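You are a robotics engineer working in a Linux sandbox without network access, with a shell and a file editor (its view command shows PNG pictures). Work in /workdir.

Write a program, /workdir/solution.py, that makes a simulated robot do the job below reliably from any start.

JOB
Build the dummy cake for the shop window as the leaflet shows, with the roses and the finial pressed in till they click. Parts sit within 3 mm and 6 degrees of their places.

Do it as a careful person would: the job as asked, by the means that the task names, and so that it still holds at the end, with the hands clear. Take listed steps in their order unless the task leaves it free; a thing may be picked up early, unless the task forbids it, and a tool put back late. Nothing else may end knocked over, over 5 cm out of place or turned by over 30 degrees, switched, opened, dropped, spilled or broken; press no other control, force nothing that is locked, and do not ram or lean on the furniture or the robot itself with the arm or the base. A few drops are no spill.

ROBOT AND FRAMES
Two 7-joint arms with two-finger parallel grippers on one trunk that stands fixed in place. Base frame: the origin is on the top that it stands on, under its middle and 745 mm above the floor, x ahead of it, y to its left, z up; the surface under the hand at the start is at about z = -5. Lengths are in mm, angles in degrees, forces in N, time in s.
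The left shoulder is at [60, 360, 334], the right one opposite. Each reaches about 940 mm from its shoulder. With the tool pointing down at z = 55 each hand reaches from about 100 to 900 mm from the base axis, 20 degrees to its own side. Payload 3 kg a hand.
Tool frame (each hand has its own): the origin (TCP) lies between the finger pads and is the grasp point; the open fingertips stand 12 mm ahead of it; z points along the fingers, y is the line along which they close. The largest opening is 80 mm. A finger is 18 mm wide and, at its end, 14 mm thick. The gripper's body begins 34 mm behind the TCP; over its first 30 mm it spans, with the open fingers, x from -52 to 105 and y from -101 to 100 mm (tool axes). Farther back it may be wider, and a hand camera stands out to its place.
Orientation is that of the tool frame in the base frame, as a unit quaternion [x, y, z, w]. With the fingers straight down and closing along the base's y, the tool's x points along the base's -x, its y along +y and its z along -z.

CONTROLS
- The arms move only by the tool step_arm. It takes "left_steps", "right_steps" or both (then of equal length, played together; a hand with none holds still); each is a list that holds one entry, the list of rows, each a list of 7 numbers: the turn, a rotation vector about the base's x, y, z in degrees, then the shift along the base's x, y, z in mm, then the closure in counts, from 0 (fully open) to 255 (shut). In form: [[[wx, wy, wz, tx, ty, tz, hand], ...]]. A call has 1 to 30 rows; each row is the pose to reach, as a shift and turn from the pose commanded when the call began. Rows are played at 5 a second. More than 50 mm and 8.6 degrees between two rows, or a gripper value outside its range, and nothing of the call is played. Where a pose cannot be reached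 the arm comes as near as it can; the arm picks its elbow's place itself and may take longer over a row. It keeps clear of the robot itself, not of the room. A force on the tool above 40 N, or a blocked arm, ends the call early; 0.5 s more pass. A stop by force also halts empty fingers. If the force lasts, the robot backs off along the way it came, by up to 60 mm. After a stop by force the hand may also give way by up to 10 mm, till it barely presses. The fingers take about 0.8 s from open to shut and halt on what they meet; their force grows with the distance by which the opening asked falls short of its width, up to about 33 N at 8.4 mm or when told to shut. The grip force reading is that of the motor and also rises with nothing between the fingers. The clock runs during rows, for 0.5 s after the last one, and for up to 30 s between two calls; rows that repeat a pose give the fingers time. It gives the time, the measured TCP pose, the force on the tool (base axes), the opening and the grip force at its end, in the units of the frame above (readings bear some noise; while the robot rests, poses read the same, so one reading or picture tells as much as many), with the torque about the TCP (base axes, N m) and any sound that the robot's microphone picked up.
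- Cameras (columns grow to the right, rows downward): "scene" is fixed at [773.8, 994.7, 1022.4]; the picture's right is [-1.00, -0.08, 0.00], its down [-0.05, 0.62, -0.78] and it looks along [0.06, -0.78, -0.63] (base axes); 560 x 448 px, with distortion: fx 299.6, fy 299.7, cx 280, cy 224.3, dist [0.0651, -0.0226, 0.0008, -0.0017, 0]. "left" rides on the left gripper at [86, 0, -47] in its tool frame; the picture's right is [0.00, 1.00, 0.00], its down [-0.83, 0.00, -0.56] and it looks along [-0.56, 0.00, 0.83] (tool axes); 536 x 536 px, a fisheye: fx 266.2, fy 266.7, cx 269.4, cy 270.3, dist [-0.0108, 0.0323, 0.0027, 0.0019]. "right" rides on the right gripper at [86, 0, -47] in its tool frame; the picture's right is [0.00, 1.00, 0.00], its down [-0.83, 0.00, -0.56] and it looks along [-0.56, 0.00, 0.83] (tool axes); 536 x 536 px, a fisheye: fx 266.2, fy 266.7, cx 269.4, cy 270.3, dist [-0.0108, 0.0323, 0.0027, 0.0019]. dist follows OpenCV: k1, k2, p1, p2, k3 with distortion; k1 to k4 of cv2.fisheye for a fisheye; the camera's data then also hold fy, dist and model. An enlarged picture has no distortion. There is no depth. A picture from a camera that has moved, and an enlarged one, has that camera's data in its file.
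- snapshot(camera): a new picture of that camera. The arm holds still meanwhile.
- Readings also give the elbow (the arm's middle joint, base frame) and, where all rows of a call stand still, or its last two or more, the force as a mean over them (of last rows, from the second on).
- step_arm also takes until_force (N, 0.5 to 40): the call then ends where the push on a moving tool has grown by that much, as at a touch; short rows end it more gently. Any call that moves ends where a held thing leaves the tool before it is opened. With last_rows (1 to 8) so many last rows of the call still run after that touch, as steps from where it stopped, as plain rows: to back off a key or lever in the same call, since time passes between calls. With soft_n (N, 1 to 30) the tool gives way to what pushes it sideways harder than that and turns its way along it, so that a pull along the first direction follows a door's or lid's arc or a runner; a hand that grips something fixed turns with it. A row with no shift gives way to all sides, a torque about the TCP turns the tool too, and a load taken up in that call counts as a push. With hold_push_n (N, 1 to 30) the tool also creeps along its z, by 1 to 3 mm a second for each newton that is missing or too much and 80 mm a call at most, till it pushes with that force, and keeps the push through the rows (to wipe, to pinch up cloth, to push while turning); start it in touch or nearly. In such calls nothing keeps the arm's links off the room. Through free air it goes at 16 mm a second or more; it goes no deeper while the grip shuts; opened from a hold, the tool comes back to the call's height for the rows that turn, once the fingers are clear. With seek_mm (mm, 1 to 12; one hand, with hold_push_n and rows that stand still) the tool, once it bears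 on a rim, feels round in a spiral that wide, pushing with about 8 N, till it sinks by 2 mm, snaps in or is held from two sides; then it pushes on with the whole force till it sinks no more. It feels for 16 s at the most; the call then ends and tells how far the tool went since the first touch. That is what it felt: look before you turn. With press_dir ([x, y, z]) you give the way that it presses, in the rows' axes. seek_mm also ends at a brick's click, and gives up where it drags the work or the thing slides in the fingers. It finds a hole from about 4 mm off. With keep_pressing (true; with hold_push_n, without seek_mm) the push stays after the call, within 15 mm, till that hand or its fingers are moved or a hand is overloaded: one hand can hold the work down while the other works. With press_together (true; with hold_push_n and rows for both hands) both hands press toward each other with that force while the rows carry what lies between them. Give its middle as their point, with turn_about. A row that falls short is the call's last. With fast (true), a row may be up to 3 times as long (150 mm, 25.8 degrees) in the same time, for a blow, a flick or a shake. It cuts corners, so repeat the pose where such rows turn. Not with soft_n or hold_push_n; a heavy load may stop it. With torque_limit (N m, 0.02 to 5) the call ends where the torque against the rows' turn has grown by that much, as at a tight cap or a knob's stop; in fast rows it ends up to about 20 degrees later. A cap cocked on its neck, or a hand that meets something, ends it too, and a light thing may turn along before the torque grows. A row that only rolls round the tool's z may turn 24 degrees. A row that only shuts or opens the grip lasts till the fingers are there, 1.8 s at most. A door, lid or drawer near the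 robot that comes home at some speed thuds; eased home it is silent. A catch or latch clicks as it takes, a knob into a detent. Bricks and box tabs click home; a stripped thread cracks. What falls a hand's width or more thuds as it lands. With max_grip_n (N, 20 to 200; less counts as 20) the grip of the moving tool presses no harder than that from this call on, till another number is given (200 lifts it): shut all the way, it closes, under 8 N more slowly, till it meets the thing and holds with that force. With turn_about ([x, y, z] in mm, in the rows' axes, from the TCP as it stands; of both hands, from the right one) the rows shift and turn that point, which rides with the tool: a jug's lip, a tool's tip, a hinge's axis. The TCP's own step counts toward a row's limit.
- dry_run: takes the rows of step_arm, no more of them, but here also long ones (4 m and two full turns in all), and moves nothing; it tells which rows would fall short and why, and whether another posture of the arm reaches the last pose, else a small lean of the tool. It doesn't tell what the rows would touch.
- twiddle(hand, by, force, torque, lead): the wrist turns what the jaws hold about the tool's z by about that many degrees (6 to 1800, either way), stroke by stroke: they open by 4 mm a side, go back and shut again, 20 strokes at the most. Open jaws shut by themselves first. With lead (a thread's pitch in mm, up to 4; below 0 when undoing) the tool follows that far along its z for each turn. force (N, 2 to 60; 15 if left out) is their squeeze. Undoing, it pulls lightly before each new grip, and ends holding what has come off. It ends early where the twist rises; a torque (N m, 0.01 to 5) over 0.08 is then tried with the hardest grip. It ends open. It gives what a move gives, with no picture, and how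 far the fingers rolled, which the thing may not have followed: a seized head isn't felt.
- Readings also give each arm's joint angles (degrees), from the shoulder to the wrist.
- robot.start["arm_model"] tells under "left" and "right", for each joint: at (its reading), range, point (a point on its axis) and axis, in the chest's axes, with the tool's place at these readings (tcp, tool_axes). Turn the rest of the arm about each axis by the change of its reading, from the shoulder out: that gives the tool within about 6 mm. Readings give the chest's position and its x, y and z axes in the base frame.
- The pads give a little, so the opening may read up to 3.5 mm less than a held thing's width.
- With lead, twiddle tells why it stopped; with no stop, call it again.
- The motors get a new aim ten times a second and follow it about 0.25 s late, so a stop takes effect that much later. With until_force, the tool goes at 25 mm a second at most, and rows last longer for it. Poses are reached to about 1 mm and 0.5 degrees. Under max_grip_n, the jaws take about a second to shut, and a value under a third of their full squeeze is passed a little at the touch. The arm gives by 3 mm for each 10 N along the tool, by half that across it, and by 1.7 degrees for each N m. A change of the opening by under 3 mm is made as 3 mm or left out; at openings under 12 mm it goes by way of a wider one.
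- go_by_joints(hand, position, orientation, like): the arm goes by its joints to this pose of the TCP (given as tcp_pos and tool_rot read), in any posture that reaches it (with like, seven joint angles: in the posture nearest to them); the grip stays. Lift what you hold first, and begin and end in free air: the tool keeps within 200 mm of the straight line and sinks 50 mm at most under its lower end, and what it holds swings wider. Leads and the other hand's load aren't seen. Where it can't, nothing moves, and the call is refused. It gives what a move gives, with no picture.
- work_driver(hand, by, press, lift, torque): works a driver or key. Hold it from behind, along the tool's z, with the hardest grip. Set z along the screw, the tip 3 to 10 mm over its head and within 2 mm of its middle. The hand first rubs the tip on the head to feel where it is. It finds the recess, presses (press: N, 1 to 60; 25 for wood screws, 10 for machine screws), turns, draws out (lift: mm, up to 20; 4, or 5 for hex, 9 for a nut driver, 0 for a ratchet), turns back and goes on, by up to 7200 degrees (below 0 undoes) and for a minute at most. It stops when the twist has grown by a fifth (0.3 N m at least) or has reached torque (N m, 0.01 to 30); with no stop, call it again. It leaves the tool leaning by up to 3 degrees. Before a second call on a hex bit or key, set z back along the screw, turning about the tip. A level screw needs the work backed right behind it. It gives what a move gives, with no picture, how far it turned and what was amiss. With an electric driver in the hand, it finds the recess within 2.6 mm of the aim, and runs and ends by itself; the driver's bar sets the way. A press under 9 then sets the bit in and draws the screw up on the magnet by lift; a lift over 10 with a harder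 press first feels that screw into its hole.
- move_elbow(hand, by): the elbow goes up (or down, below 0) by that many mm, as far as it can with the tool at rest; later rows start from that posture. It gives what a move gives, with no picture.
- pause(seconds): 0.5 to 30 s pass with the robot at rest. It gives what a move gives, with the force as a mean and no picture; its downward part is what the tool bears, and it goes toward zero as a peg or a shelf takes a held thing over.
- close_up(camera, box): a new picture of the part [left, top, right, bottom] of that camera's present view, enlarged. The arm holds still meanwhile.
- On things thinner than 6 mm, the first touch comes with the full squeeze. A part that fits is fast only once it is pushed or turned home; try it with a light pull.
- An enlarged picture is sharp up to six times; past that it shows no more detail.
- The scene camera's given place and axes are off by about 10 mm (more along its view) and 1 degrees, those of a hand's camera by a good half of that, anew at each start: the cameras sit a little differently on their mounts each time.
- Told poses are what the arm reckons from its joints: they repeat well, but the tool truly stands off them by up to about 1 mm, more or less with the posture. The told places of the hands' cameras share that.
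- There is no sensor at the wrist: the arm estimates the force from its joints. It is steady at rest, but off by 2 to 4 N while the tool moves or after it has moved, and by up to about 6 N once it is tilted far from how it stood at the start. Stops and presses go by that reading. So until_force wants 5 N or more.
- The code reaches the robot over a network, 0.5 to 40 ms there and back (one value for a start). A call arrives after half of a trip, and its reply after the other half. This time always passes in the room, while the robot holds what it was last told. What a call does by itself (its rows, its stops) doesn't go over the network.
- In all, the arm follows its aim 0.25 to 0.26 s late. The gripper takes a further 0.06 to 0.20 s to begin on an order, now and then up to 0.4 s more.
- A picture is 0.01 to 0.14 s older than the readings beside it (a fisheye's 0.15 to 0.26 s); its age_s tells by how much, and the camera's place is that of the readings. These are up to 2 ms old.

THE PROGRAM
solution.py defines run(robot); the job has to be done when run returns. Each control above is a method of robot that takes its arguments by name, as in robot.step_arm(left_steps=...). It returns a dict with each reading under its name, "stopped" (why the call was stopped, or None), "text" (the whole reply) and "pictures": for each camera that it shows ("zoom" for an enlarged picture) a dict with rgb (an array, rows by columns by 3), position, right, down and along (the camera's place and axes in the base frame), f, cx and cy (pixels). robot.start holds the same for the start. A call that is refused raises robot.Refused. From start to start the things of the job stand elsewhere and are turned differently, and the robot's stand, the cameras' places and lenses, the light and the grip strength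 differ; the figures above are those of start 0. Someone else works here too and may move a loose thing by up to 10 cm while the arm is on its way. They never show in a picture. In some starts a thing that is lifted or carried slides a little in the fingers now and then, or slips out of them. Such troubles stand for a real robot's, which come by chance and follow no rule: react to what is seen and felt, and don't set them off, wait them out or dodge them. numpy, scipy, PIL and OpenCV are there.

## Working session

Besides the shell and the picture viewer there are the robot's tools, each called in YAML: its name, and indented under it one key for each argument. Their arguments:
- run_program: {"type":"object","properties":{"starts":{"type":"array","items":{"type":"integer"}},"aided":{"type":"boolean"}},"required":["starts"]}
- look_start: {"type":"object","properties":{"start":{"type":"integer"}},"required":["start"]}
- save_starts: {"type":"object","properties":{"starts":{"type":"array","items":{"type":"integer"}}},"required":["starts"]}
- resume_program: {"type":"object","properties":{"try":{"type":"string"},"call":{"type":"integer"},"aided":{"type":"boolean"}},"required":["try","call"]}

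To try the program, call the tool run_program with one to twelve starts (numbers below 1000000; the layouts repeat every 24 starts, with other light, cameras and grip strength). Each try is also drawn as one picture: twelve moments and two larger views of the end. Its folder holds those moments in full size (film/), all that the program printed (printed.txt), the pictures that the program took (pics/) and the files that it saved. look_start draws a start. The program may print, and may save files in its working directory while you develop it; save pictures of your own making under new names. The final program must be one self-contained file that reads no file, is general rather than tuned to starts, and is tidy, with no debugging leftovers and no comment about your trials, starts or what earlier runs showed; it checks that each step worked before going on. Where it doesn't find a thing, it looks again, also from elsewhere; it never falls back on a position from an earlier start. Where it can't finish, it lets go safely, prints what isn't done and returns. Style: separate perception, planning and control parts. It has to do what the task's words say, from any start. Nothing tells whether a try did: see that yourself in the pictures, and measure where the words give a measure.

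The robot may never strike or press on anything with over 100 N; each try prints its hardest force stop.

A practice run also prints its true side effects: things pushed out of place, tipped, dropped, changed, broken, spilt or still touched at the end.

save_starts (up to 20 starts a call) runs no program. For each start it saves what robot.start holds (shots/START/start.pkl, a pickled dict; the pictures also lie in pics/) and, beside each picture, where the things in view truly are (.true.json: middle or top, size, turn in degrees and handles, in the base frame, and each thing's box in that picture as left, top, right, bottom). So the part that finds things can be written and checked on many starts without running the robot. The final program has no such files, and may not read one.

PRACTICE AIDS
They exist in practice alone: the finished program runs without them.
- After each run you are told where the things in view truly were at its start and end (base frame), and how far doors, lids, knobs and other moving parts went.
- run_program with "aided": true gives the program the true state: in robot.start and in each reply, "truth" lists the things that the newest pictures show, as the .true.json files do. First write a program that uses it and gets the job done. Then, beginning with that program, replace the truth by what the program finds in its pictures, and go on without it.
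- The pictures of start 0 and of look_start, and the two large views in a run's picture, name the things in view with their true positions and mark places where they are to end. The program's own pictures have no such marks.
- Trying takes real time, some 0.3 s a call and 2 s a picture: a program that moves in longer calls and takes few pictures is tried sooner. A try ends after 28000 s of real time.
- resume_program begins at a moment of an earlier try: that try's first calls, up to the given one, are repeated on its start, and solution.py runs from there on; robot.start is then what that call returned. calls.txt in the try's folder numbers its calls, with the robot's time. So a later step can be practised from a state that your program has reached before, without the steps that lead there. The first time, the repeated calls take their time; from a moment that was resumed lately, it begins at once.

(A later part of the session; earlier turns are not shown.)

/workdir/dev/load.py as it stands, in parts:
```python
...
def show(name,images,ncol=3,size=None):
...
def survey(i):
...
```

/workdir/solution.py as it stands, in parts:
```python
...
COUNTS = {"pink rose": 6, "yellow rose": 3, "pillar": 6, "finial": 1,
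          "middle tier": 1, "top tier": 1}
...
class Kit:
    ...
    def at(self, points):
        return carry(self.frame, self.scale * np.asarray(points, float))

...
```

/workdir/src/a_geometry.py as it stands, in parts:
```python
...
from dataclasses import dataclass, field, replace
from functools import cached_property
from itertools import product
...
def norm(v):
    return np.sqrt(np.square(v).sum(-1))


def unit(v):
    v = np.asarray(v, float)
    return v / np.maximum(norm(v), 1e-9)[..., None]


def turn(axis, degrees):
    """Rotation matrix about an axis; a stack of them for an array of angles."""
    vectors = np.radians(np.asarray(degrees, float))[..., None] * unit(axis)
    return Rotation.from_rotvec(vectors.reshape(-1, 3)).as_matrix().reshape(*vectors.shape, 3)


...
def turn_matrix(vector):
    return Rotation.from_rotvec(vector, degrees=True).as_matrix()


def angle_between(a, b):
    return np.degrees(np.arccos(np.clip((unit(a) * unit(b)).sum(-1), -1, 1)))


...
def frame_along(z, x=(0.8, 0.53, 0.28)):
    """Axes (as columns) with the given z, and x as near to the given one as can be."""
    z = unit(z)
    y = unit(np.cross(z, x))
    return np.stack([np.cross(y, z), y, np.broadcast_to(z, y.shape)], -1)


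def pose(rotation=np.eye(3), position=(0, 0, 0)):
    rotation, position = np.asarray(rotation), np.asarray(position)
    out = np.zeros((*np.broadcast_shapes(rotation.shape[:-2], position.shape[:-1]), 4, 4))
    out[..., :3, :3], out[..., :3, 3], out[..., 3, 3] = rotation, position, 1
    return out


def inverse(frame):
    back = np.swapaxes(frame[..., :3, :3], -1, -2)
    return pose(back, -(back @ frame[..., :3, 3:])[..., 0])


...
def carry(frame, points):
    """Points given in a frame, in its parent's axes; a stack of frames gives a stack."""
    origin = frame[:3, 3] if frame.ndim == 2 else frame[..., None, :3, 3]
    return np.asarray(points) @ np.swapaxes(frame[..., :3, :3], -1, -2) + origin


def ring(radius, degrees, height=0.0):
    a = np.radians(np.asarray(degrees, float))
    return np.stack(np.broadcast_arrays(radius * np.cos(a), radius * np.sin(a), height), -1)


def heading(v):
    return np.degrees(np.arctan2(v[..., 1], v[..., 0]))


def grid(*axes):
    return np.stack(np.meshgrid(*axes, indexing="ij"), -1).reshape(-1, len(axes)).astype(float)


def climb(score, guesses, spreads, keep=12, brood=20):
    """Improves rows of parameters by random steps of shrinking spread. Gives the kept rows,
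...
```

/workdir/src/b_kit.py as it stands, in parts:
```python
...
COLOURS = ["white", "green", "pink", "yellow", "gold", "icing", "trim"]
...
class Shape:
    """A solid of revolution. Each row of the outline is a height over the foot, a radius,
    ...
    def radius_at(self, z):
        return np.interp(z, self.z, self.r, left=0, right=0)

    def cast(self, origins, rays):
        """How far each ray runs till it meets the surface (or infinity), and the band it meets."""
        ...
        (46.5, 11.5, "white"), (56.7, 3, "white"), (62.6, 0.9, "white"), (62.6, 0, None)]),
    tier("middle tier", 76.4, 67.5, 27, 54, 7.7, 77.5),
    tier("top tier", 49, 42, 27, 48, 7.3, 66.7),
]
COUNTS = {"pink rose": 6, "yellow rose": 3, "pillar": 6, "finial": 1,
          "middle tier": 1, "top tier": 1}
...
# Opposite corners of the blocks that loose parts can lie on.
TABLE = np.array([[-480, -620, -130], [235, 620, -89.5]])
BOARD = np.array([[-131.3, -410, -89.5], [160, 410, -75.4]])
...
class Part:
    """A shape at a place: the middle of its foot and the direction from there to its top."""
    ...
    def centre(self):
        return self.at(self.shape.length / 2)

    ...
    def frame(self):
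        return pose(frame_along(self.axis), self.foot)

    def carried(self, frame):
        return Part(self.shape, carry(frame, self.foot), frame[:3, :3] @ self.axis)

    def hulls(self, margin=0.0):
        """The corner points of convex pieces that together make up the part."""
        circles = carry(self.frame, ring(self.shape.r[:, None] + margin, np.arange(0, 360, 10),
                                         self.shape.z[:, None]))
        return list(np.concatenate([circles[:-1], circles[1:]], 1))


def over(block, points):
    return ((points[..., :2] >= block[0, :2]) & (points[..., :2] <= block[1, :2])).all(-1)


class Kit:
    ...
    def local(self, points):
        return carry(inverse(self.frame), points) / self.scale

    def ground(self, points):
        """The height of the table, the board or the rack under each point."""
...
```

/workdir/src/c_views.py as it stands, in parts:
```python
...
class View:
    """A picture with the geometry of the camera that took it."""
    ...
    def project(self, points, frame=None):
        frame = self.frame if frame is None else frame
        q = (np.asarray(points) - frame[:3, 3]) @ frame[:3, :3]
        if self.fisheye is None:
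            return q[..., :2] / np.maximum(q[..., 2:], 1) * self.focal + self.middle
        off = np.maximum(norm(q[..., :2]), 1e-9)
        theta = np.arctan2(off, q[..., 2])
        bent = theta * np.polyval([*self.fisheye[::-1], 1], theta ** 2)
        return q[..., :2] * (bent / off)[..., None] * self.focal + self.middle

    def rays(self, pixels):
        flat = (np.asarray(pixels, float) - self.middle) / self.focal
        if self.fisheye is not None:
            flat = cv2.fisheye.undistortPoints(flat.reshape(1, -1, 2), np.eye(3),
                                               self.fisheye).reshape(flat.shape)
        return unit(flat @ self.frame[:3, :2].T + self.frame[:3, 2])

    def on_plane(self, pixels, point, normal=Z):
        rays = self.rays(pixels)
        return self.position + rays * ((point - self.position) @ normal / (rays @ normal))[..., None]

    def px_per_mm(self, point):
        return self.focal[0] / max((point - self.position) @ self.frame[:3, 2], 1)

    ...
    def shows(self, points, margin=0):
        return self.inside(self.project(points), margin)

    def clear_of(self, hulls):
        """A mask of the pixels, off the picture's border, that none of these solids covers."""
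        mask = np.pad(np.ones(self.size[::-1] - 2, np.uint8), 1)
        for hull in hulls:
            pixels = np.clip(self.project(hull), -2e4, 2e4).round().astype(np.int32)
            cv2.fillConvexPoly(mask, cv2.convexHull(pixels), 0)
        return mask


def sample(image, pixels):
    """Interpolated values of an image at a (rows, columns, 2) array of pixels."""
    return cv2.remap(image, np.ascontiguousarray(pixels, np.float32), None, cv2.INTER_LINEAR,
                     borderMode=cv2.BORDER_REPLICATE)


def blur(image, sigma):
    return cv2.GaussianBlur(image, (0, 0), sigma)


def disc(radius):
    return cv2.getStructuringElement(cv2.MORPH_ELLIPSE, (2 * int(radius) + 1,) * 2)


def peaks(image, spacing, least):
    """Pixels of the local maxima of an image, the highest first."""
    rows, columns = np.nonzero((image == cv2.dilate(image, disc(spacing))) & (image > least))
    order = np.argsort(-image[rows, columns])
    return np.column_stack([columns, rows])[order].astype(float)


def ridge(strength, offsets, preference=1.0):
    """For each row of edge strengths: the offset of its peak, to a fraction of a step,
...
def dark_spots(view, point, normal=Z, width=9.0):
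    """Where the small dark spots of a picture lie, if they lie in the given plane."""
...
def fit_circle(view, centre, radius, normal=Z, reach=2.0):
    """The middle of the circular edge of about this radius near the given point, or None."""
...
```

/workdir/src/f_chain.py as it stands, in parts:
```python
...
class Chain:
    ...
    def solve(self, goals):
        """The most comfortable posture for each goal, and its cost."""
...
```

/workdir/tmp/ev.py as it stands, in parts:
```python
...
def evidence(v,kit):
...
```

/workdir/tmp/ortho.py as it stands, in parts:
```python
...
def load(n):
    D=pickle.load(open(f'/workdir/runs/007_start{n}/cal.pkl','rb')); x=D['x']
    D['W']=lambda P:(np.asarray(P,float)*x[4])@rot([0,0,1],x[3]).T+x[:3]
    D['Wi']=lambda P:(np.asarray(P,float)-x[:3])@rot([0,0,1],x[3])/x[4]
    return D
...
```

View /workdir/tmp/v.png

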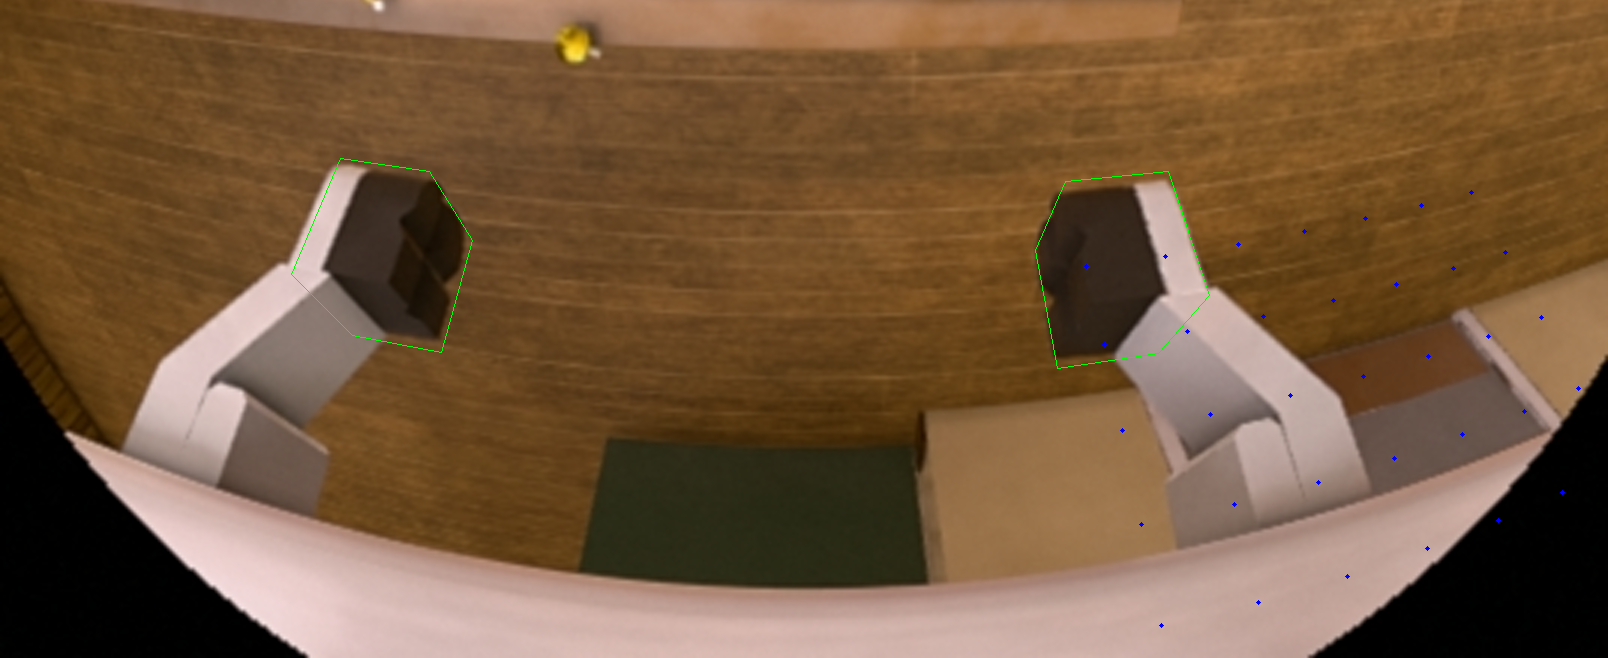

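```bash
cd /workdir && cat > src/d_parts.py <<'EOF'
# ======================================================================================
# Perception: fitting the parts' shapes to pictures
# ======================================================================================

EDGE = len(COLOURS)     # the layer of a picture's evidence that follows the colours


def finger_hulls(tool, width):
    """The pads and shanks of a hand's fingers as convex solids."""
    pad = grid([-9, 9], [0, 14], [-6, 12.4])
    shank = np.vstack([grid([-9, 9], [4, 14], [-6]), grid([-10.5, 10.5], [0, 26.5], [-26, -40])])
    return [carry(tool, (solid + width / 2 * Y) * [1, side, 1])
            for solid in (pad, shank) for side in (1, -1)]


def wood_colour(view, kit, clear):
    """The colour of the wood round each pixel: a median over the same surface."""
    shrink = min(1.0, 0.4 / view.px_per_mm(view.on_plane(view.size / 2, kit.at(BOARD[1]))))
    size = np.maximum(view.size * shrink, 16).astype(int)
    small = cv2.resize(view.rgb, size.tolist(), interpolation=cv2.INTER_AREA)
    pale = 1 - view.clear_of([kit.at(grid(*block.T)) for block in (BOARD, RACK)])
    neutral = (np.indices(size[::-1]).sum(0) % 2 * 255).astype(np.uint8)[..., None]
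    woods = []
    for surface in (pale, 1 - pale):
        pure = cv2.resize(255 * surface * clear, size.tolist(), interpolation=cv2.INTER_AREA) > 220
        padded = np.pad(np.where(pure[..., None], small, neutral), [(14, 14), (14, 14), (0, 0)], "reflect")
        woods.append(cv2.resize(cv2.medianBlur(padded, 29)[14:-14, 14:-14], view.size.tolist()))
    return np.where(pale[..., None], *woods)


def balanced(rgb, white):
    """The red, green and blue planes without the camera's colour cast."""
    red, green, blue = np.moveaxis(rgb / white.astype(np.float32), -1, 0) + 8
    green = np.where(rgb[..., 1] > 248, np.maximum(green, blue), green)
    return np.where(rgb[..., 0] > 248, np.maximum(red, green), red), green, blue


def colour_evidence(view, kit, clear):
    """For each pixel and colour, and last for edges: a vote between -1 (no) and 1 (yes)."""
    px = view.px_per_mm(view.on_plane(view.size / 2, kit.at(BOARD[1])))
    sharpness = max(0.7, 0.25 * px)
    red, green, blue = balanced(blur(view.rgb.astype(np.float32), sharpness), view.camera.white)
    r, g, b = balanced(wood_colour(view, kit, clear).astype(np.float32), view.camera.white)

    def most(wood):
        return cv2.dilate(wood, disc(max(1, 1.5 * px)))

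    def least(*votes):
        return np.min(votes, axis=0)

    warm, rich = np.log(red / green), np.log(green / blue)
    odd = norm(np.dstack([0.5 * np.log(green / g), 2 * (warm - np.log(r / g)), rich - np.log(g / b)]))
    leafy = least((-warm - 0.12) / 0.12, (green - red - 5) / 5)
    white = least((0.2 - np.hypot(1.3 * warm, rich)) / 0.08, (blue - 1.1 * most(b) - 12) / 15)
    pink = least((0.5 * red + blue - 1.5 * green - most(np.maximum(0.5 * r + b - 1.5 * g, 0)) - 10) / 10,
                 (warm - 0.1) / 0.08)
    sunny = np.maximum((green - blue - 1.15 * most(g - b) - 12) / 12, (rich - most(np.log(g / b)) - 0.6) / 0.3)
    sunny = least(sunny, (rich - 0.25) / 0.1)
    maybe = np.minimum((odd - 0.3) / 0.15, 0)
    gold = least(np.maximum(sunny, maybe), -leafy, -pink)
    icing = least((0.4 - np.hypot(2.2 * warm, rich)) / 0.1, (green - 70) / 20)
    slopes = [np.gradient(np.log(plane + 15), axis=i) for plane in (red, green, blue) for i in (0, 1)]
    edge = blur(np.minimum(norm(np.dstack(slopes)) * sharpness / 0.08, 1.5), 0.35 * px) - 0.3
    votes = [white, leafy, least(np.maximum(pink, maybe - 0.3), -leafy, -sunny, -white),
             least(gold, -white), gold, icing, 0 * edge, edge]
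    return np.clip(np.dstack(votes), -1, 1).astype(np.float16)


@cache
def samples(shape, count=384):
    """For every 5 degrees between a shape's axis and the line of sight: points spread evenly
    over what shows of it and along its outline, their layers of evidence and their weights."""
    table, step = [], shape.radius / 40
    for angle in np.radians(np.arange(0, 181, 5) + 0.01):
        toward = np.array([np.sin(angle), 0, np.cos(angle)])
        up, half = np.cross(toward, Y), shape.length / 2 * toward[0] + shape.radius + 3 * step
        across, along = np.arange(-43, 44) * step, np.arange(-half, half, step)
        origins = shape.length / 2 * Z + 100 * toward + across[:, None, None] * Y + along[:, None] * up
        runs, bands = shape.cast(origins, -toward)
        seen = np.isfinite(runs)
        rim = seen & ~cv2.erode(seen.astype(np.uint8), disc(1)).astype(bool)
        layers = np.where(rim, EDGE, shape.colours[bands])[seen]
        weights = np.where(layers == EDGE, 1.2 * step, np.where(layers == 0, 2, 1) * step ** 2)
        order = np.argsort(layers, kind="stable")
        shares = (0.5 + np.arange(count) * (5 ** 0.5 - 1) / 2) % 1
        picks = order[np.searchsorted(np.cumsum(weights[order]), shares * weights.sum())]
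        points = origins[seen] - runs[seen, None] * toward - shape.length / 2 * Z
        table.append((points[picks], layers[picks], weights.sum()))
    return tuple(np.array(column) for column in zip(*table))


class Matcher:
    """Compares guesses at a shape's place with the evidence in some pictures. A guess is a
    row that holds the centre and then the axis, as long as half the shape."""

    def __init__(self, shape, views, masks):
        self.shape, self.views, self.masks = shape, views, masks

    def votes(self, guesses, count):
        """For each guess: the sum of the votes for it and the area (mm2) that could vote."""
        points, layers, areas = samples(self.shape)
        centres, axes = guesses[:, :3], unit(guesses[:, 3:])
        total, shown = np.zeros((2, len(guesses)))
        for view, mask in zip(self.views, self.masks):
            toward = view.position - centres
            k = np.round(angle_between(toward, axes) / 5).astype(int)
            pixels = view.project(carry(pose(frame_along(axes, toward), centres), points[k, :count]))
            x, y = np.moveaxis(np.clip(pixels + 0.5, 0, view.size - 1).astype(int), -1, 0)
            total += areas[k] * (view.evidence[y, x, layers[k, :count]] * mask[y, x]).mean(1, dtype=float)
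            shown += areas[k] * mask[y, x].mean(1)
        return total, shown

    def best(self, guesses, penalty, spread=3.0):
        """The best part near the guesses, the votes for it and the area that voted."""
        def score(rows, spread):
            rows[:, 3:] = unit(rows[:, 3:]) * self.shape.length / 2
            return self.votes(rows, 64 if spread > 1 else 192)[0] - penalty(rows) * len(self.views)

        rows = climb(score, guesses, np.geomspace(spread, 1.1, 6), keep=24, brood=10)
        slides = np.linspace(-0.3, 0.3, 9)[:, None] * np.r_[rows[0, 3:], 0, 0, 0]
        ways = [climb(score, start, np.geomspace(1, 0.15, 8), keep=5, brood=14)[0]
                for start in (rows, rows[0] * [1, 1, 1, -1, -1, -1] + slides)]
        total, shown = self.votes(np.array(ways), 384)
        k = np.argmax(total - penalty(np.array(ways)) * len(self.views))
        return Part(self.shape, ways[k][:3] - ways[k][3:], unit(ways[k][3:])), total[k], shown[k]


def hover(shape, kit, guesses):
    """How far each guess floats over what it would lie on."""
    centres, axes = guesses[:, :3], unit(guesses[:, 3:])
    if shape.is_tier:
        under = ring(shape.radius, np.arange(0, 360, 15), -shape.length / 2)
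    else:
        z = np.linspace(0.05, shape.length - 0.05, 20)
        under = np.column_stack([0.95 * shape.radius_at(z), 0 * z, z - shape.length / 2])
    points = carry(pose(frame_along(axes, [1e-4, 0, -1]), centres), under)
    return (points[..., 2] - kit.ground(points)).min(1)


def guesses_on_ray(shape, kit, eye, ray, count=1500):
    """Ways in which a shape can rest so that a line of sight passes through it."""
    random = np.random.default_rng(0)
    axes = random.normal(size=(count, 3))
    axes[::2, 2] *= 0.2
    axes[::5] = 0.03 * axes[::5] + Z
    axes = unit(0.06 * axes + Z if shape.is_tier else axes)
    offsets = (axes * (shape.length / 2 - random.uniform(shape.seat, shape.length, (count, 1)))
               + random.normal(size=(count, 3)) * shape.radius / 4)
    guesses = np.hstack([eye + ray * (kit.ground(eye) - eye[2]) / ray[2] + offsets, axes])
    for _ in range(3):
        guesses[:, :3] -= hover(shape, kit, guesses)[:, None] * ray / ray[2]
    return guesses


class Leaflet:
    """The leaflet leans back on its stand between the robot and the cake."""

    LEAN, HEIGHT = 30, 1.85     # its height is counted in half widths

    def __init__(self, views, kit):
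        level = kit.at(TABLE[1])[2] + 4.5
        across = np.r_[np.linspace(-0.95, 0.95, 16), [1] * 8, [-1] * 8]
        up = np.r_[[0] * 16, np.tile(np.linspace(10, 160, 8), 2)]
        shades = [np.log(blur(view.rgb[..., 2].astype(np.float32), 0.7) + 10) for view in views]

        def frames(rows):
            return pose(turn(Z, rows[:, 2] / 3) @ turn(Y, -self.LEAN), np.insert(rows[:, :2], 2, level, 1))

        def contrast(rows, spread):
            total = 0
            inner, outer = (carry(frames(rows), (across * rows[:, 3:] + np.trunc(across) * out)[..., None] * Y
                                  + (up - (up == 0) * out)[:, None] * Z) for out in (-3 * spread, 3 * spread))
            for view, shade in zip(views, shades):
                step = sample(shade, view.project(inner)) - sample(shade, view.project(outer))
                total += (np.clip(step, -0.3, 1.2) * (norm(view.project(outer) - view.middle) < 265)).sum(1)
            return total

        rows = grid(np.arange(-330, -120, 12), np.arange(-195, 200, 15), np.arange(-75, 76, 12), [205])
        rows += [*kit.centre[:2], 3 * kit.yaw, 0]
        best = climb(contrast, rows, np.geomspace(7, 0.7, 14))[:1]
        self.contrast = contrast(best, 1)[0] / len(across) / len(views)
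        self.frame, self.half_width = frames(best)[0], best[0, 3]
        self.stand = pose(turn(Z, best[0, 2] / 3), self.frame[:3, 3])
        sides = [-self.half_width - 3, self.half_width + 3]
        self.corners = np.vstack([carry(self.frame, grid([0], sides, [-3, 150])),
                                  carry(self.stand, grid([-220], sides, [0]))])


class Scene:
    """What is known of the table: the fixed things, the loose parts and the built ones."""

    SURE = 0.35     # the least mean vote for a part

    def __init__(self, kit, leaflet):
        self.kit, self.leaflet, self.loose, self.built = kit, leaflet, [], []

    def missing(self):
        names = [part.shape.name for part in self.loose + self.built]
        return [name for name, count in COUNTS.items() if names.count(name) < count]

    def mask(self, view, leave_out=None):
        """The pixels of a picture in which nothing known stands."""
        known = [self.kit.bottom_tier] + [p for p in self.loose + self.built
                                          if view.shows(p.centre, -p.shape.length * view.px_per_mm(p.centre) - 200)]
        fixed = [*view.blinds, self.leaflet.corners]
        if view.evidence is None:
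            view.evidence = colour_evidence(view, self.kit, view.clear_of(fixed + [h for p in known for h in p.hulls()]))
        return view.clear_of(fixed + [h for p in known if p is not leave_out for h in p.hulls(0.5)])

    def matcher(self, shape, views, point, leave_out=None):
        """A matcher that uses, from each viewpoint, the picture that shows a point best."""
        chosen = []
        for view in sorted(views, key=lambda v: -v.px_per_mm(point)
                           * (1 + 2 * v.shows(point, 35 * v.px_per_mm(point)))):
            if view.shows(point) and all(norm(view.position - v.position) > 20 for v in chosen):
                chosen.append(view)
        return Matcher(shape, chosen[:3], [self.mask(view, leave_out) for view in chosen[:3]])

    def resting(self, matcher, guesses, spread=3.0):
        """The best resting part near the guesses and its merit; None if it is not sure."""
        area = samples(matcher.shape)[2].mean()

        def penalty(rows):
            gap = hover(matcher.shape, self.kit, rows)
            return area * 0.01 * np.where(gap < 0, -gap, np.minimum(gap, 3 + 0.3 * gap))

        part, votes, shown = matcher.best(guesses, penalty, spread)
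        share = votes / max(shown, 0.5 * area)
        part.share = share
        return (part, share ** 2 * votes) if share > self.SURE else (None, 0)

    def seeds(self, view, layers, size):
        """Unexplained patches of some colours over the table: strength, picture and pixel."""
        mask = self.mask(view)
        px = view.px_per_mm(view.on_plane(view.size / 2, self.kit.at(BOARD[1])))
        votes = view.evidence[..., [COLOURS.index(name) for name in layers]].max(2)
        patches = blur(np.where(mask, votes, -1).astype(np.float32), size * px)
        for pixel in peaks(patches, 2 * size * px, 0.0)[:30]:
            if over(TABLE, self.kit.local(view.on_plane(pixel, self.kit.at(RACK[1])))):
                yield patches[int(pixel[1]), int(pixel[0])] * px, view, pixel

    def discover(self, views):
        """Adds the parts that the pictures show and that are not known yet."""
        for layers, size, names in ((["icing"], 16, ["middle tier", "top tier"]),
                                    (["pink"], 3, ["pink rose"]),
                                    (["green"], 2, ["pink rose", "yellow rose"]),
                                    (["gold"], 3, ["yellow rose", "pillar", "finial"])):
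            tried = []
            for _, view, pixel in sorted((s for v in views for s in self.seeds(v, layers, size)),
                                         key=lambda s: -s[0]):
                point = view.on_plane(pixel, self.kit.at(RACK[1]))
                if any(norm(point - p) < 2 * size for p in tried) or len(tried) > 12:
                    continue
                if not self.mask(view)[int(pixel[1]), int(pixel[0])]:
                    continue
                shapes = [self.kit.shapes[name] for name in names]
                part, _ = max((self.resting(self.matcher(shape, views, point),
                                            guesses_on_ray(shape, self.kit, view.position, view.rays(pixel)))
                               for shape in shapes), key=lambda found: found[1])
                if part is None:
                    tried.append(point)
                else:
                    self.loose.append(part)


EOF
sed -i 's/from functools import cached_property/from functools import cache/' src/a_geometry.py
cat >> dev/load.py <<'EOF'
def tool_of(st,h): return pose(Rotation.from_quat(st[h+'_tool_rot']).as_matrix(),st[h+'_tcp_pos'])
def draw(v,parts,im=None,z=1):
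    im=cv2.resize(v.rgb,None,fx=z,fy=z) if im is None else im
    for p in parts:
        if not v.shows(p.centre,-60): continue
        for group in set(p.shape.colours):
            m=np.zeros(im.shape[:2],np.uint8)
            for h,c in zip(p.hulls(),p.shape.colours):
                if c==group: cv2.fillConvexPoly(m,cv2.convexHull(np.clip((v.project(h)+.5)*z-.5,-9999,9999).round().astype(np.int32)),1)
            cv2.drawContours(im,cv2.findContours(m,cv2.RETR_LIST,1)[0],-1,[(0,0,255),(0,255,0),(255,0,255),(255,255,0),(0,255,255),(0,0,255),(255,0,0)][group],1)
    return im
NAMES={'middle cake tier':'middle tier','top cake tier':'top tier','cake pillar':'pillar','pink sugar rose':'pink rose','yellow sugar rose':'yellow rose'}
def compare(parts,T):
    left=list(parts); bad=[]; errs=[]
    for t in T:
        c=[p for p in left if p.shape.name==NAMES[t['name']]]
        p=min(c,key=lambda p:norm(p.centre-t['centre']),default=None)
        if p is None or norm(p.centre-t['centre'])>20: bad.append(('MISS',t['name'],t['centre'],t['tilt'])); continue
        left.remove(p); e=p.centre-t['centre']; dt=angle_between(p.axis,Z)-t['tilt']; errs.append(np.r_[e,dt])
        if norm(e)>3.5 or abs(dt)>10: bad.append((p.shape.name,t['centre'],e.round(1).tolist(),t['tilt'],round(float(dt)),round(float(getattr(p,'share',0)),2)))
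    return bad,left,np.array(errs)
EOF
cat > tmp/det.py <<'EOF'
exec(open('/workdir/dev/load.py').read())
for i in map(int,sys.argv[1:]):
    kit,V,T=survey(i); t0=time.time()
    views=V['left']['tiles']+V['right']['tiles']
    for v in views: v.blinds=finger_hulls(tool_of(v.state,v.hand),80)
    sc=Scene(kit,Leaflet(V['left']['wide']+V['right']['wide'],kit)); t1=time.time()
    sc.discover(views)
    bad,left,errs=compare(sc.loose,T)
    print(i,'t %.1f %.1f'%(t1-t0,time.time()-t1),'leaf',sc.leaflet.frame[:2,3].round(),round(sc.leaflet.half_width),round(sc.leaflet.contrast,2),'minshare %.2f'%min(p.share for p in sc.loose if p not in left),'err',np.sqrt((errs**2).mean(0)),'extra',[(p.shape.name,*p.centre.round().tolist(),round(float(p.share),2)) for p in left])
    for b in bad: print('    ',*b)
    show(f'd{i}',[draw(v,sc.loose) for v in [views[k] for k in(1,2,3,4,11,14)]],3)
    pickle.dump([(p.shape.name,p.foot,p.axis) for p in sc.loose],open(f'/workdir/tmp/parts{i}.pkl','wb'))
EOF
python3 tmp/det.py 0 1
```

```text
0 t 0.2 15.2 leaf [366.  53.] 203 0.56 minshare 0.64 err [1.28 0.67 0.81 3.8 ] extra [('middle tier', 173.0, 1.0, 36.0, 0.82), ('top tier', 128.0, 117.0, 34.0, 0.79), ('middle tier', 224.0, -36.0, 60.0, 0.42), ('top tier', 128.0, 319.0, 34.0, 0.39), ('yellow rose', 589.0, 508.0, 6.0, 0.93), ('finial', 733.0, -192.0, 21.0, 0.83), ('finial', 501.0, -217.0, 26.0, 0.67), ('pillar', 621.0, -184.0, 43.0, 0.39)]
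1 t 0.2 14.9 leaf [366. -93.] 195 0.55 minshare 0.72 err [ 0.65  0.41  2.07 44.97] extra [('top tier', 147.0, 314.0, 38.0, 0.39), ('middle tier', 127.0, -84.0, 41.0, 0.77), ('middle tier', 88.0, -356.0, 39.0, 0.49), ('middle tier', 152.0, -153.0, 40.0, 0.78), ('yellow rose', 452.0, 335.0, 8.0, 0.79), ('finial', 639.0, -288.0, 23.0, 0.89)]
     middle tier [506.0, -303.0, 46.0] [0.6, 0.5, 3.6] 0 2 0.74
     pillar [431.0, 274.0, 44.0] [-0.6, -0.3, 7.1] 0 179 0.77
```

```bash
cd /workdir && python3 - <<'EOF'
exec(open('/workdir/dev/load.py').read())
L=pickle.load(open('runs/005_start1/log.pkl','rb'))
print(type(L),len(L)); 
for k,e in enumerate(L): print(k,{a:(b if isinstance(b,str) else type(b).__name__) for a,b in e.items()} if k==0 else e.get('tag'))
EOF
cat dev/base.py | head -40
```

```text
<class 'dict'> 2
import numpy as np, cv2, time, pickle, os, sys
from scipy.spatial.transform import Rotation as Rot
def unit(v): v=np.asarray(v,float); return v/np.linalg.norm(v)
def frame(z,x):
    z=unit(z); x=np.asarray(x,float); x=unit(x-z*(x@z)); return np.column_stack([x,np.cross(z,x),z])
def rot(ax,deg): return Rot.from_rotvec(unit(ax)*np.radians(deg)).as_matrix()
def down(yaw=0,pitch=0): return rot([0,0,1],yaw)@rot([0,1,0],pitch)@np.diag([-1.,1,-1])
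def project(pic,P):
    Q=(np.atleast_2d(P)-pic['position'])@np.column_stack([pic['right'],pic['down'],pic['along']])
    if pic.get('model')=='fisheye':
        r=np.hypot(Q[:,0],Q[:,1]); t=np.arctan2(r,Q[:,2]); k=pic['dist']; td=t*(1+k[0]*t**2+k[1]*t**4+k[2]*t**6+k[3]*t**8)
        return np.column_stack([pic['f']*td*Q[:,0]/r+pic['cx'],pic['fy']*td*Q[:,1]/r+pic['cy']])
    return Q[:,:2]/Q[:,2:]*pic['f']+[pic['cx'],pic['cy']]
class Bot:
    def __init__(s,robot):
        s.r=robot; s.last=robot.start; s.log=[]
        s.cmd={h:s.pose(h) for h in('left','right')}
        s.grip={h:(0 if s.last[h+'_gripper_width']>78 else 255) for h in('left','right')}
        s.lens={}
    def pose(s,h): return np.array(s.last[h+'_tcp_pos'],float),Rot.from_quat(s.last[h+'_tool_rot']).as_matrix()
    def move(s,h,p=None,R=None,w=None,v=40,hold=1,**kw):
        p0,R0=s.cmd[h]; p=p0 if p is None else np.array(p,float); R=R0 if R is None else R
        if w is not None: s.grip[h]=int(round(255*(1-w/80)))
        rv=np.degrees(Rot.from_matrix(R@R0.T).as_rotvec())
        n=int(max(1,np.ceil(np.linalg.norm(p-p0)/v),np.ceil(np.linalg.norm(rv)/8)))
        rows=[[*map(float,rv*min(i+1,n)/n),*map(float,(p-p0)*min(i+1,n)/n),s.grip[h]] for i in range(min(30,n+hold))]
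        assert n<=30
        t=time.time()
        r=s.r.step_arm(**{h+'_steps':[rows]},**kw); s.last=r
        s.cmd[h]=(p,R)
        extra=[l for l in r['text'].split('\n') if not l.startswith(('left_','right_','time_s','chest')) and 'joints allow' not in l]
        if r['stopped'] or kw.get('hold_push_n') or any('reach' in e for e in extra): s.cmd[h]=s.pose(h)
        print(f"{r['time_s']} {h} ->",np.round(p,1),r[h+'_tcp_pos'],'F',r[h+'_ft_force'],'w',r[h+'_gripper_width'],r[h+'_finger_force'],r['stopped'],extra,f'{time.time()-t:.1f}s')
        return r
    def joints(s,h,p,R,like=None):
        kw={} if like is None else {'like':list(map(float,like))}
        r=s.r.go_by_joints(hand=h,position=list(map(float,p)),orientation=list(map(float,Rot.from_matrix(R).as_quat())),**kw); s.last=r
        s.cmd[h]=(np.array(p,float),R); print(r['time_s'],'joints',h,p,r[h+'_tcp_pos'],r[h+'_joint angles'],r['stopped']); return r
    def keep(s,cam,pic,tag,r):
        s.log.append(dict(cam=cam,pic=pic,tag=tag,state={k:v for k,v in s.last.items() if k not in('pictures','text','truth','arm_model')},cmd=dict(s.cmd),truth=r.get('truth')))Traceback (most recent call last):
  File "<stdin>", line 4, in <module>
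AttributeError: 'str' object has no attribute 'items'
```

```bash
cd /workdir && python3 - <<'EOF'
exec(open('/workdir/dev/load.py').read())
L=pickle.load(open('runs/005_start1/log.pkl','rb'))['log']
print([(k,e['tag'],e['cam'][0],e['pic'].get('model','z')[0]) for k,e in enumerate(L)])
Z_=[e for e in L if e['pic'].get('model')!='fisheye']
show('v',[e['pic']['rgb'] for e in Z_][-8:],4,400)
EOF
```

```text
[(0, 'side', 'l', 'z'), (1, 'back', 'l', 'z'), (2, 'back', 'l', 'z'), (3, 'mid', 'r', 'z'), (4, '', 'r', 'f'), (5, 'mid', 'r', 'z'), (6, 'under', 'l', 'z'), (7, 'mid', 'r', 'z'), (8, 'under', 'l', 'z'), (9, 'under', 'l', 'z')]
```

View /workdir/tmp/v.png

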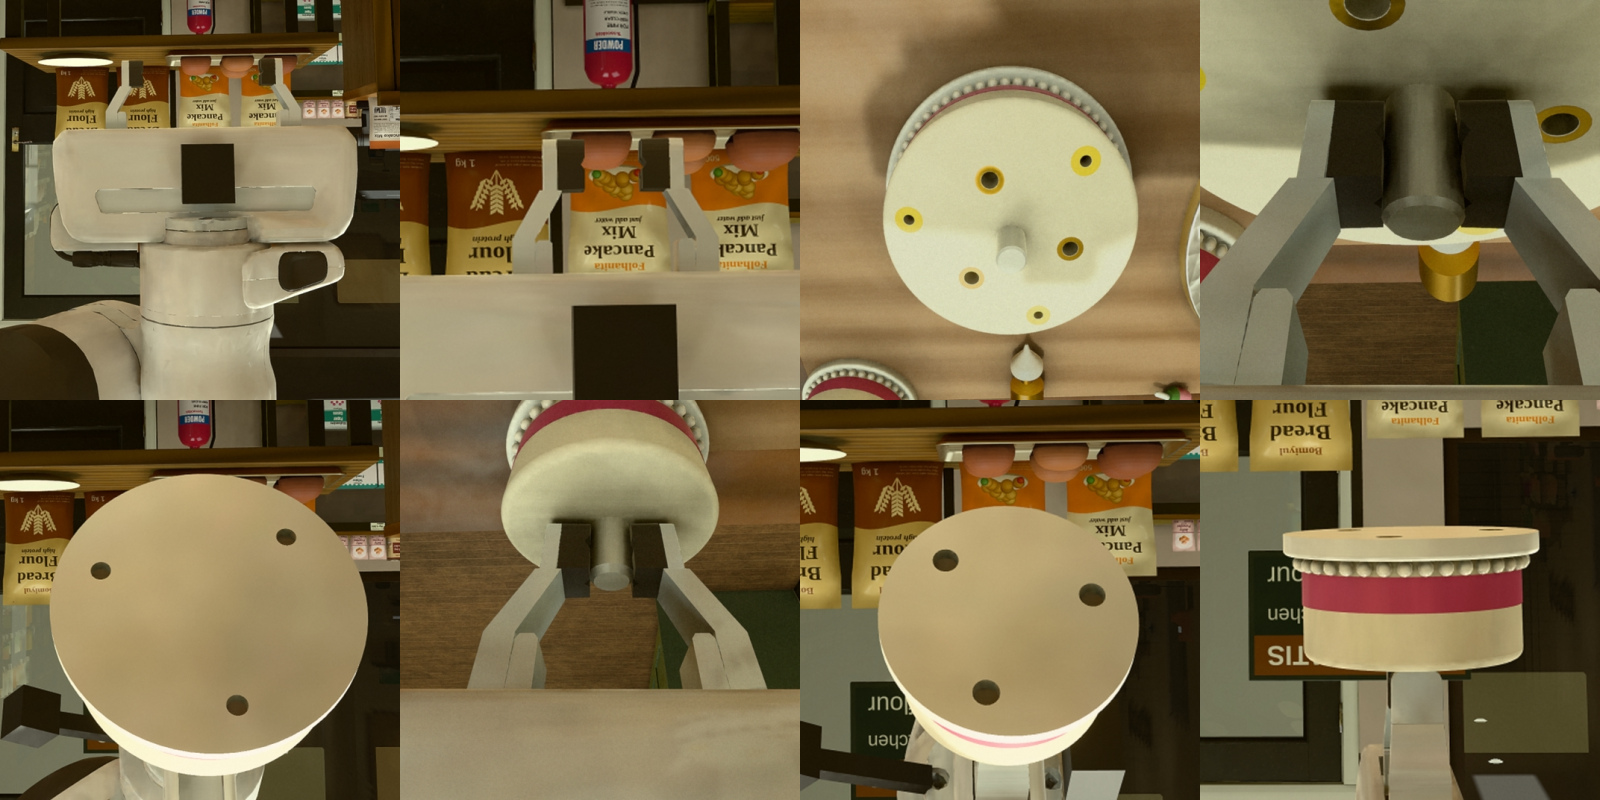

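```bash
cd /workdir && python3 - <<'EOF'
p='src/d_parts.py'; s=open(p).read()
s=s.replace('''class Leaflet:''','''def outline_points(part, eye):
    """Points on the outlines and colour borders that show from a viewpoint, the directions
    across them, and how far each can be trusted (petals and trimmings are irregular)."""
    shape, spacing = part.shape, part.shape.radius / 14
    frame = pose(frame_along(part.axis, eye - part.foot), part.foot)
    eye, points, tangents, bands = carry(inverse(frame), eye), [], [], []
    for z, r, rise, flare in zip(shape.z, shape.r, np.diff(shape.z), np.diff(shape.r)):
        angles = np.linspace(0, 360, int(2 * np.pi * r / spacing), endpoint=False)
        points += list(ring(r, angles, z))
        tangents += list(ring(1, angles + 90))
        cosine = (r + flare / rise * (eye[2] - z)) / eye[0]
        if abs(cosine) < 1:
            for side, share in product((1, -1), np.arange(spacing / 2, rise, spacing) / rise):
                angle = side * np.degrees(np.arccos(cosine))
                points.append(ring(r + share * flare, angle, z + share * rise))
                tangents.append(ring(flare, angle, rise))
    points = np.array(points)
    across = unit(np.cross(tangents, points - eye))
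    runs, bands = shape.cast(eye, unit(points + np.c_[[0.02, -0.02]][..., None] * across - eye))
    runs, colours = np.minimum(runs - norm(points - eye), 100), shape.colours[bands]
    shows = (runs.max(0) > -0.2) & ((colours[0] != colours[1]) | (runs.max(0) > 1.5))
    rough = np.isin(colours, [COLOURS.index(name) for name in ("pink", "yellow")]) | (runs > 1.5)
    trust = np.where(rough.all(0), 0.15, 1.0)
    return carry(frame, points[shows]), across[shows] @ frame[:3, :3].T, trust[shows]


def edge_offsets(view, points, across, reach):
    """How far along the given directions (mm) the picture's edges lie from the points."""
    step = min(0.7 / view.px_per_mm(points[0]), reach / 4)
    offsets = np.arange(-reach - 2 * step, reach + 2.5 * step, step)
    along = np.cross(across, unit(points - view.position))[:, None]
    line = points[:, None] + offsets[:, None] * across[:, None]
    strips = sum(sample(view.rgb, view.project(line + k * step * along)).astype(np.float32)
                 for k in (-4, -2, 0, 2, 4))
    strips = cv2.GaussianBlur(np.sqrt(strips + 150), (5, 1), 1.0)
    return ridge(norm(np.gradient(strips, axis=1)), offsets, np.exp(-(offsets / reach) ** 2))


def refine(part, views, masks, reach, belief=None):
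    """Moves a part till its outline lies on the pictures' edges. belief turns the part's foot
    and axis into further errors. Also gives the share of the outline that found an edge."""
    half = part.shape.length / 2

    def moved(x):
        rotation = turn_matrix(np.degrees(part.frame[:3, :2] @ x[3:] / half))
        return pose(rotation, part.centre + x[:3] - rotation @ part.centre)

    for span in np.geomspace(reach, 0.6, 6):
        lines = []
        for view, mask in zip(views, masks):
            points, across, trust = outline_points(part, view.position)
            x, y = np.clip(view.project(points) + 0.5, 0, view.size - 1).astype(int).T
            points, across, trust = (a[mask[y, x] > 0] for a in (points, across, trust))
            if len(points):
                grain = 0.08 + 0.7 / view.px_per_mm(part.centre)
                offsets, strength = edge_offsets(view, points, across, max(span, 3 * grain))
                lines.append((points, across, offsets, trust, np.minimum(strength / 0.3, 1),
                              np.full(len(points), max(grain, span / 4))))
        if not lines:
            return part, 0.0
        points, across, offsets, trust, strength, grain = map(np.concatenate, zip(*lines))

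        def misses(x):
            return (((carry(moved(x), points) - points) * across).sum(1) - offsets) / grain

        def errors(x):
            miss, new = misses(x), part.carried(moved(x))
            return np.r_[trust * strength * np.sign(miss) * np.sqrt(np.log1p(miss ** 2)), 0.2 * x / span,
                         belief(new) if belief else []]

        x = least_squares(errors, np.zeros(5), max_nfev=12).x
        share = np.average((abs(misses(x)) < 1.5) * strength, weights=trust)
        part = part.carried(moved(x))
    return part, share


class Leaflet:''')
s=s.replace("eye, points, tangents, bands = carry(inverse(frame), eye), [], [], []","eye, points, tangents = carry(inverse(frame), eye), [], []")
s=s.replace('''        sides = [-self.half_width - 3, self.half_width + 3]
        self.corners = np.vstack([carry(self.frame, grid([0], sides, [-3, 150])),''','''        sides = np.linspace(-self.half_width - 3, self.half_width + 3, 12)
        heights = np.linspace(-3, self.HEIGHT * self.half_width, 12)
        self.corners = np.vstack([carry(self.frame, grid([0], sides, heights)),''')
open(p,'w').write(s)
p='src/c_views.py'; s=open(p).read()
s=s.replace('''        for hull in hulls:
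            pixels = np.clip(self.project(hull), -2e4, 2e4).round().astype(np.int32)
            cv2.fillConvexPoly(mask, cv2.convexHull(pixels), 0)
''','''        frame = self.frame
        for hull in hulls:
            ahead = hull[(hull - frame[:3, 3]) @ frame[:3, 2] > 5]
            if len(ahead):
                pixels = self.project(ahead, frame).round().astype(np.int32)
                cv2.fillConvexPoly(mask, cv2.convexHull(np.clip(pixels, -20000, 20000)), 0)
''')
open(p,'w').write(s)
p='src/b_kit.py'; s=open(p).read()
s=s.replace("TABLE = np.array([[-480,","TABLE = np.array([[-400,")
open(p,'w').write(s)
EOF
cat > tmp/tiers.py <<'EOF'
exec(open('/workdir/dev/load.py').read())
# triangulate the middle tier's sockets
out=[]; ims=[]
for i in range(14):
    kit,V,T=survey(i); s=kit.scale; t=T[0]
    foot=np.r_[t['centre'][:2],kit.at(BOARD[1])[2]]; top=foot+58*s*Z
    views=[v for v in V['right']['tiles']+V['right']['cal'] if v.shows(top,40)]
    sp=dark_spots(views[0],top); sp=sp[(norm(sp-top)<60*s)&(norm(sp-top)>22)][:6]
    P=[]
    for p in sp:
        A=np.zeros((3,3)); b=np.zeros(3); eyes=[]
        for v in views:
            q=dark_spots(v,top); d=norm(q-p)
            if d.min()>5: continue
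            c=fit_circle(v,q[d.argmin()],(4.2 if norm(p-top)<42 else 2.7)*s,reach=1.5)
            if c is None: continue
            u=unit(c-v.position); M=np.eye(3)-np.outer(u,u); A+=M; b+=M@v.position; eyes.append(v.position)
        if len(eyes)>1 and np.ptp(eyes,axis=0).max()>100: P.append(np.linalg.solve(A,b))
    if len(P)==6:
        P=np.array(P); c=P.mean(0); r=norm(P-c)/s; k=np.argsort(r)
        print(i,(c-foot)/s,r[k],(heading(P-c)[k]-t['yaw'])%120)
L=pickle.load(open('runs/005_start1/log.pkl','rb'))['log']
kit,V,T=survey(1); cam=V['left']['wide'][0].camera; s=kit.scale
for k,name in((6,'middle tier'),(8,'top tier'),(9,'top tier')):
    v=View(L[k]['pic'],cam); tool=tool_of(L[k]['state'],'right'); sh=kit.shapes[name]
    p=Part(sh,(sh.length-6)*Z,-Z).carried(tool)
    p,q=refine(p,[v],[v.clear_of([])],6,lambda n:carry(inverse(tool),n.at(sh.length))[:2]*3); h=p.carried(inverse(tool)); print(name,h.foot,h.axis,q)
    if k<9:
        sp=dark_spots(v,p.foot,p.axis,14); sp=sp[norm(sp-p.foot)<sh.radius-8][:3]
        c=np.array([fit_circle(v,x,4.4*s,p.axis) for x in sp]); print(norm(c-c.mean(0))/s,c.mean(0)-p.foot,heading((c-p.foot)@tool[:3,:3])%120)
    ims.append(draw(v,[p],z=1.5))
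v=View(L[3]['pic'],V['right']['wide'][0].camera); tool=tool_of(L[5]['state'],'right'); top=np.r_[T[0]['centre'][:2],10+58*s]
sp=dark_spots(v,top); sp=sp[(norm(sp-top)<60*s)&(norm(sp-top)>22)][:6]; print(np.c_[norm(sp-sp.mean(0)),heading((sp-sp.mean(0))@tool[:3,:3])%120].T)
v=V['right']['tiles'][6]; ps=[refine(Part(kit.shapes[n],np.r_[t['centre'][:2],10],Z),[v],[v.clear_of([])],3,lambda n:np.r_[n.foot[2]-10,n.axis[:2]*50]*10)[0] for n,t in zip(('middle tier','top tier'),T)]
ims.append(draw(v,ps,z=1.5))
show('v',ims[2:],2)
EOF
python3 tmp/tiers.py
```

```text
7 [-0.26  0.29 52.65] [33.11 33.16 33.17 54.12 54.14 54.19] [90.28 90.41 90.4  30.41 30.35 30.36]
middle tier [-1.55 -0.69 66.34] [ 0.01  0.01 -1.  ] 0.9416364451934551
[55.08 54.66 54.95] [-0.09  0.15  0.26] [101.61 102.04 101.21]
top tier [-0.61 -3.94 56.89] [ 0.    0.06 -1.  ] 0.8215633186717961
[34.48 33.94 33.63] [-0.25  1.08  1.66] [74.76 76.02 71.05]
top tier [-0.23 -0.96 59.41] [-0.01  0.01 -1.  ] 0.6810650401251409
[[ 29.62  30.79  49.37  49.09  31.08  49.99]
 [ 99.99 101.54  41.08  41.15 100.61  40.7 ]]
```

View /workdir/tmp/v.png

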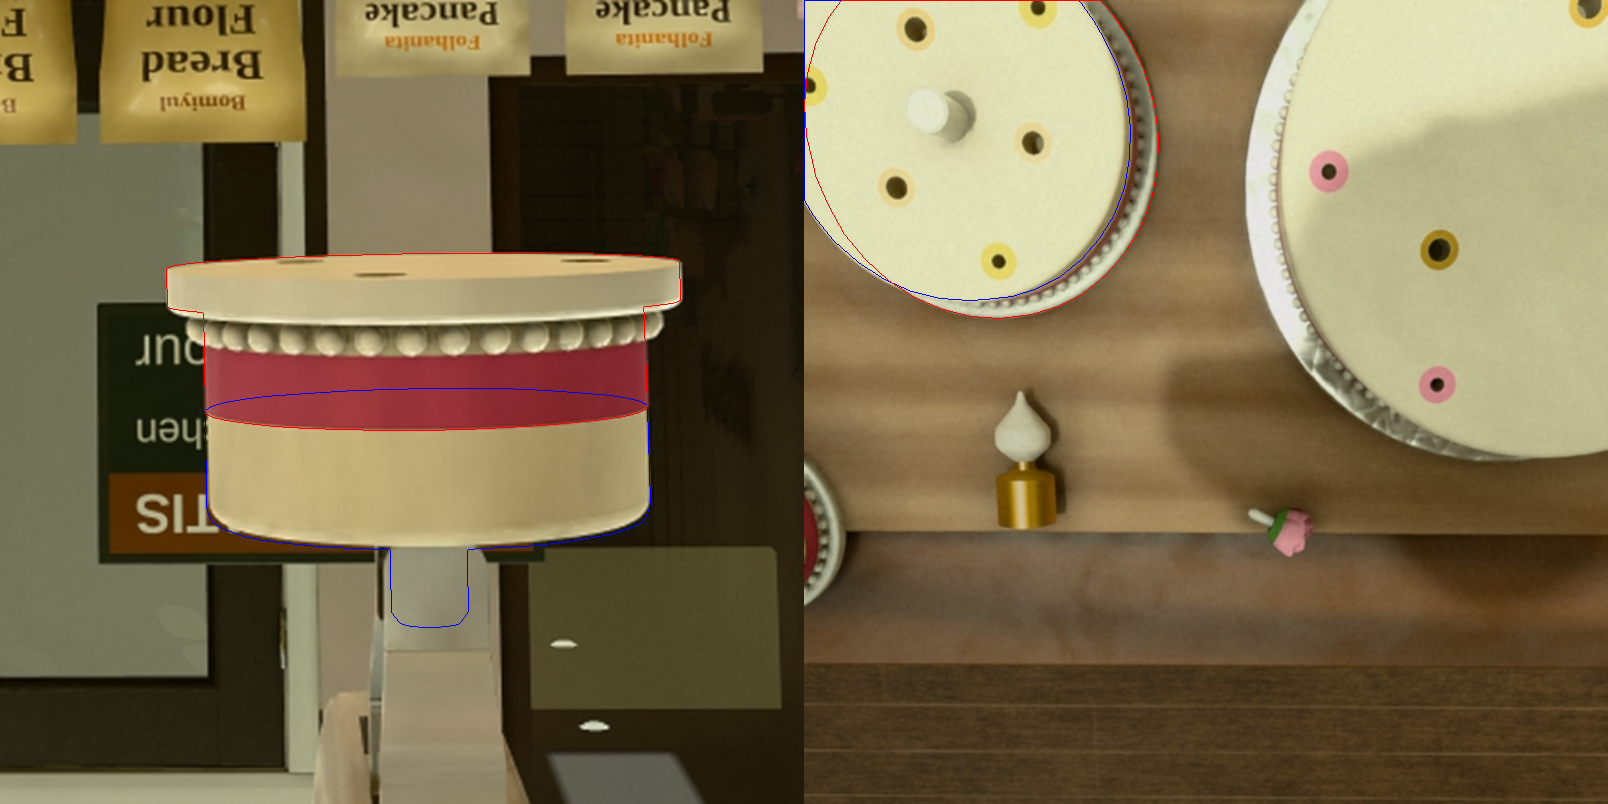

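```bash
cd /workdir
cat > tmp/tiers2.py <<'EOF'
exec(open('/workdir/dev/load.py').read())
D=[survey(i) for i in(0,2,4,6,7,9,10,12)]
def mk(name,plate,body,top,rd,post,length,s):
    return Shape(name,[(0,0,'trim'),(0,plate,'trim'),(7.5,plate,'trim'),(7.5,body,'trim'),(27,body,'icing'),(top-rd,body,'icing'),(top-.29*rd,body-.29*rd,'icing'),(top,body-rd,'icing'),(top,post,'icing'),(length-1.5,post,'icing'),(length,post-1.5,'icing'),(length,0,None)],scale=s)
for j,(name,x) in enumerate((('middle tier',[76.4,69.4,52.6,4,7.7,77.3]),('top tier',[49,42,47.5,4,7.3,66.6]))):
    def f(x):
        tot=[]
        for kit,V,T in D:
            z=kit.at(BOARD[1])[2]; p=Part(mk(name,*x,kit.scale),np.r_[T[j]['centre'][:2],z],Z)
            vs=[v for v in V['right']['tiles'] if v.shows(p.centre,20)]
            p,q=refine(p,vs,[v.clear_of([]) for v in vs],1.5,lambda n:np.r_[n.foot[2]-z,n.axis[:2]*50]*30)
            for v in vs:
                P,A,_=outline_points(p,v.position); k=v.shows(P,3); o,st=edge_offsets(v,P[k],A[k],1.5); tot.append(np.exp(-(o/.4)**2))
        return np.concatenate(tot).mean()
    x=np.array(x); best=f(x)
    for k,d in ((1,.4),(2,.6),(3,1),(0,.3),(4,.3),(1,.2),(2,.3)):
        for sg in(1,-1):
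            while True:
                y=x.copy(); y[k]+=sg*d; v=f(y)
                if v<=best: break
                best,x=v,y
    print(name,x,best)
EOF
time python3 tmp/tiers2.py
```

```text
middle tier [76.1 68.2 52.6  4.   7.7 77.3] 0.5515465210181328
top tier [48.7 41.8 46.9  4.   7.6 66.6] 0.5328387324503556
real	0m35.999s
user	0m35.992s
sys	0m0.168s
```

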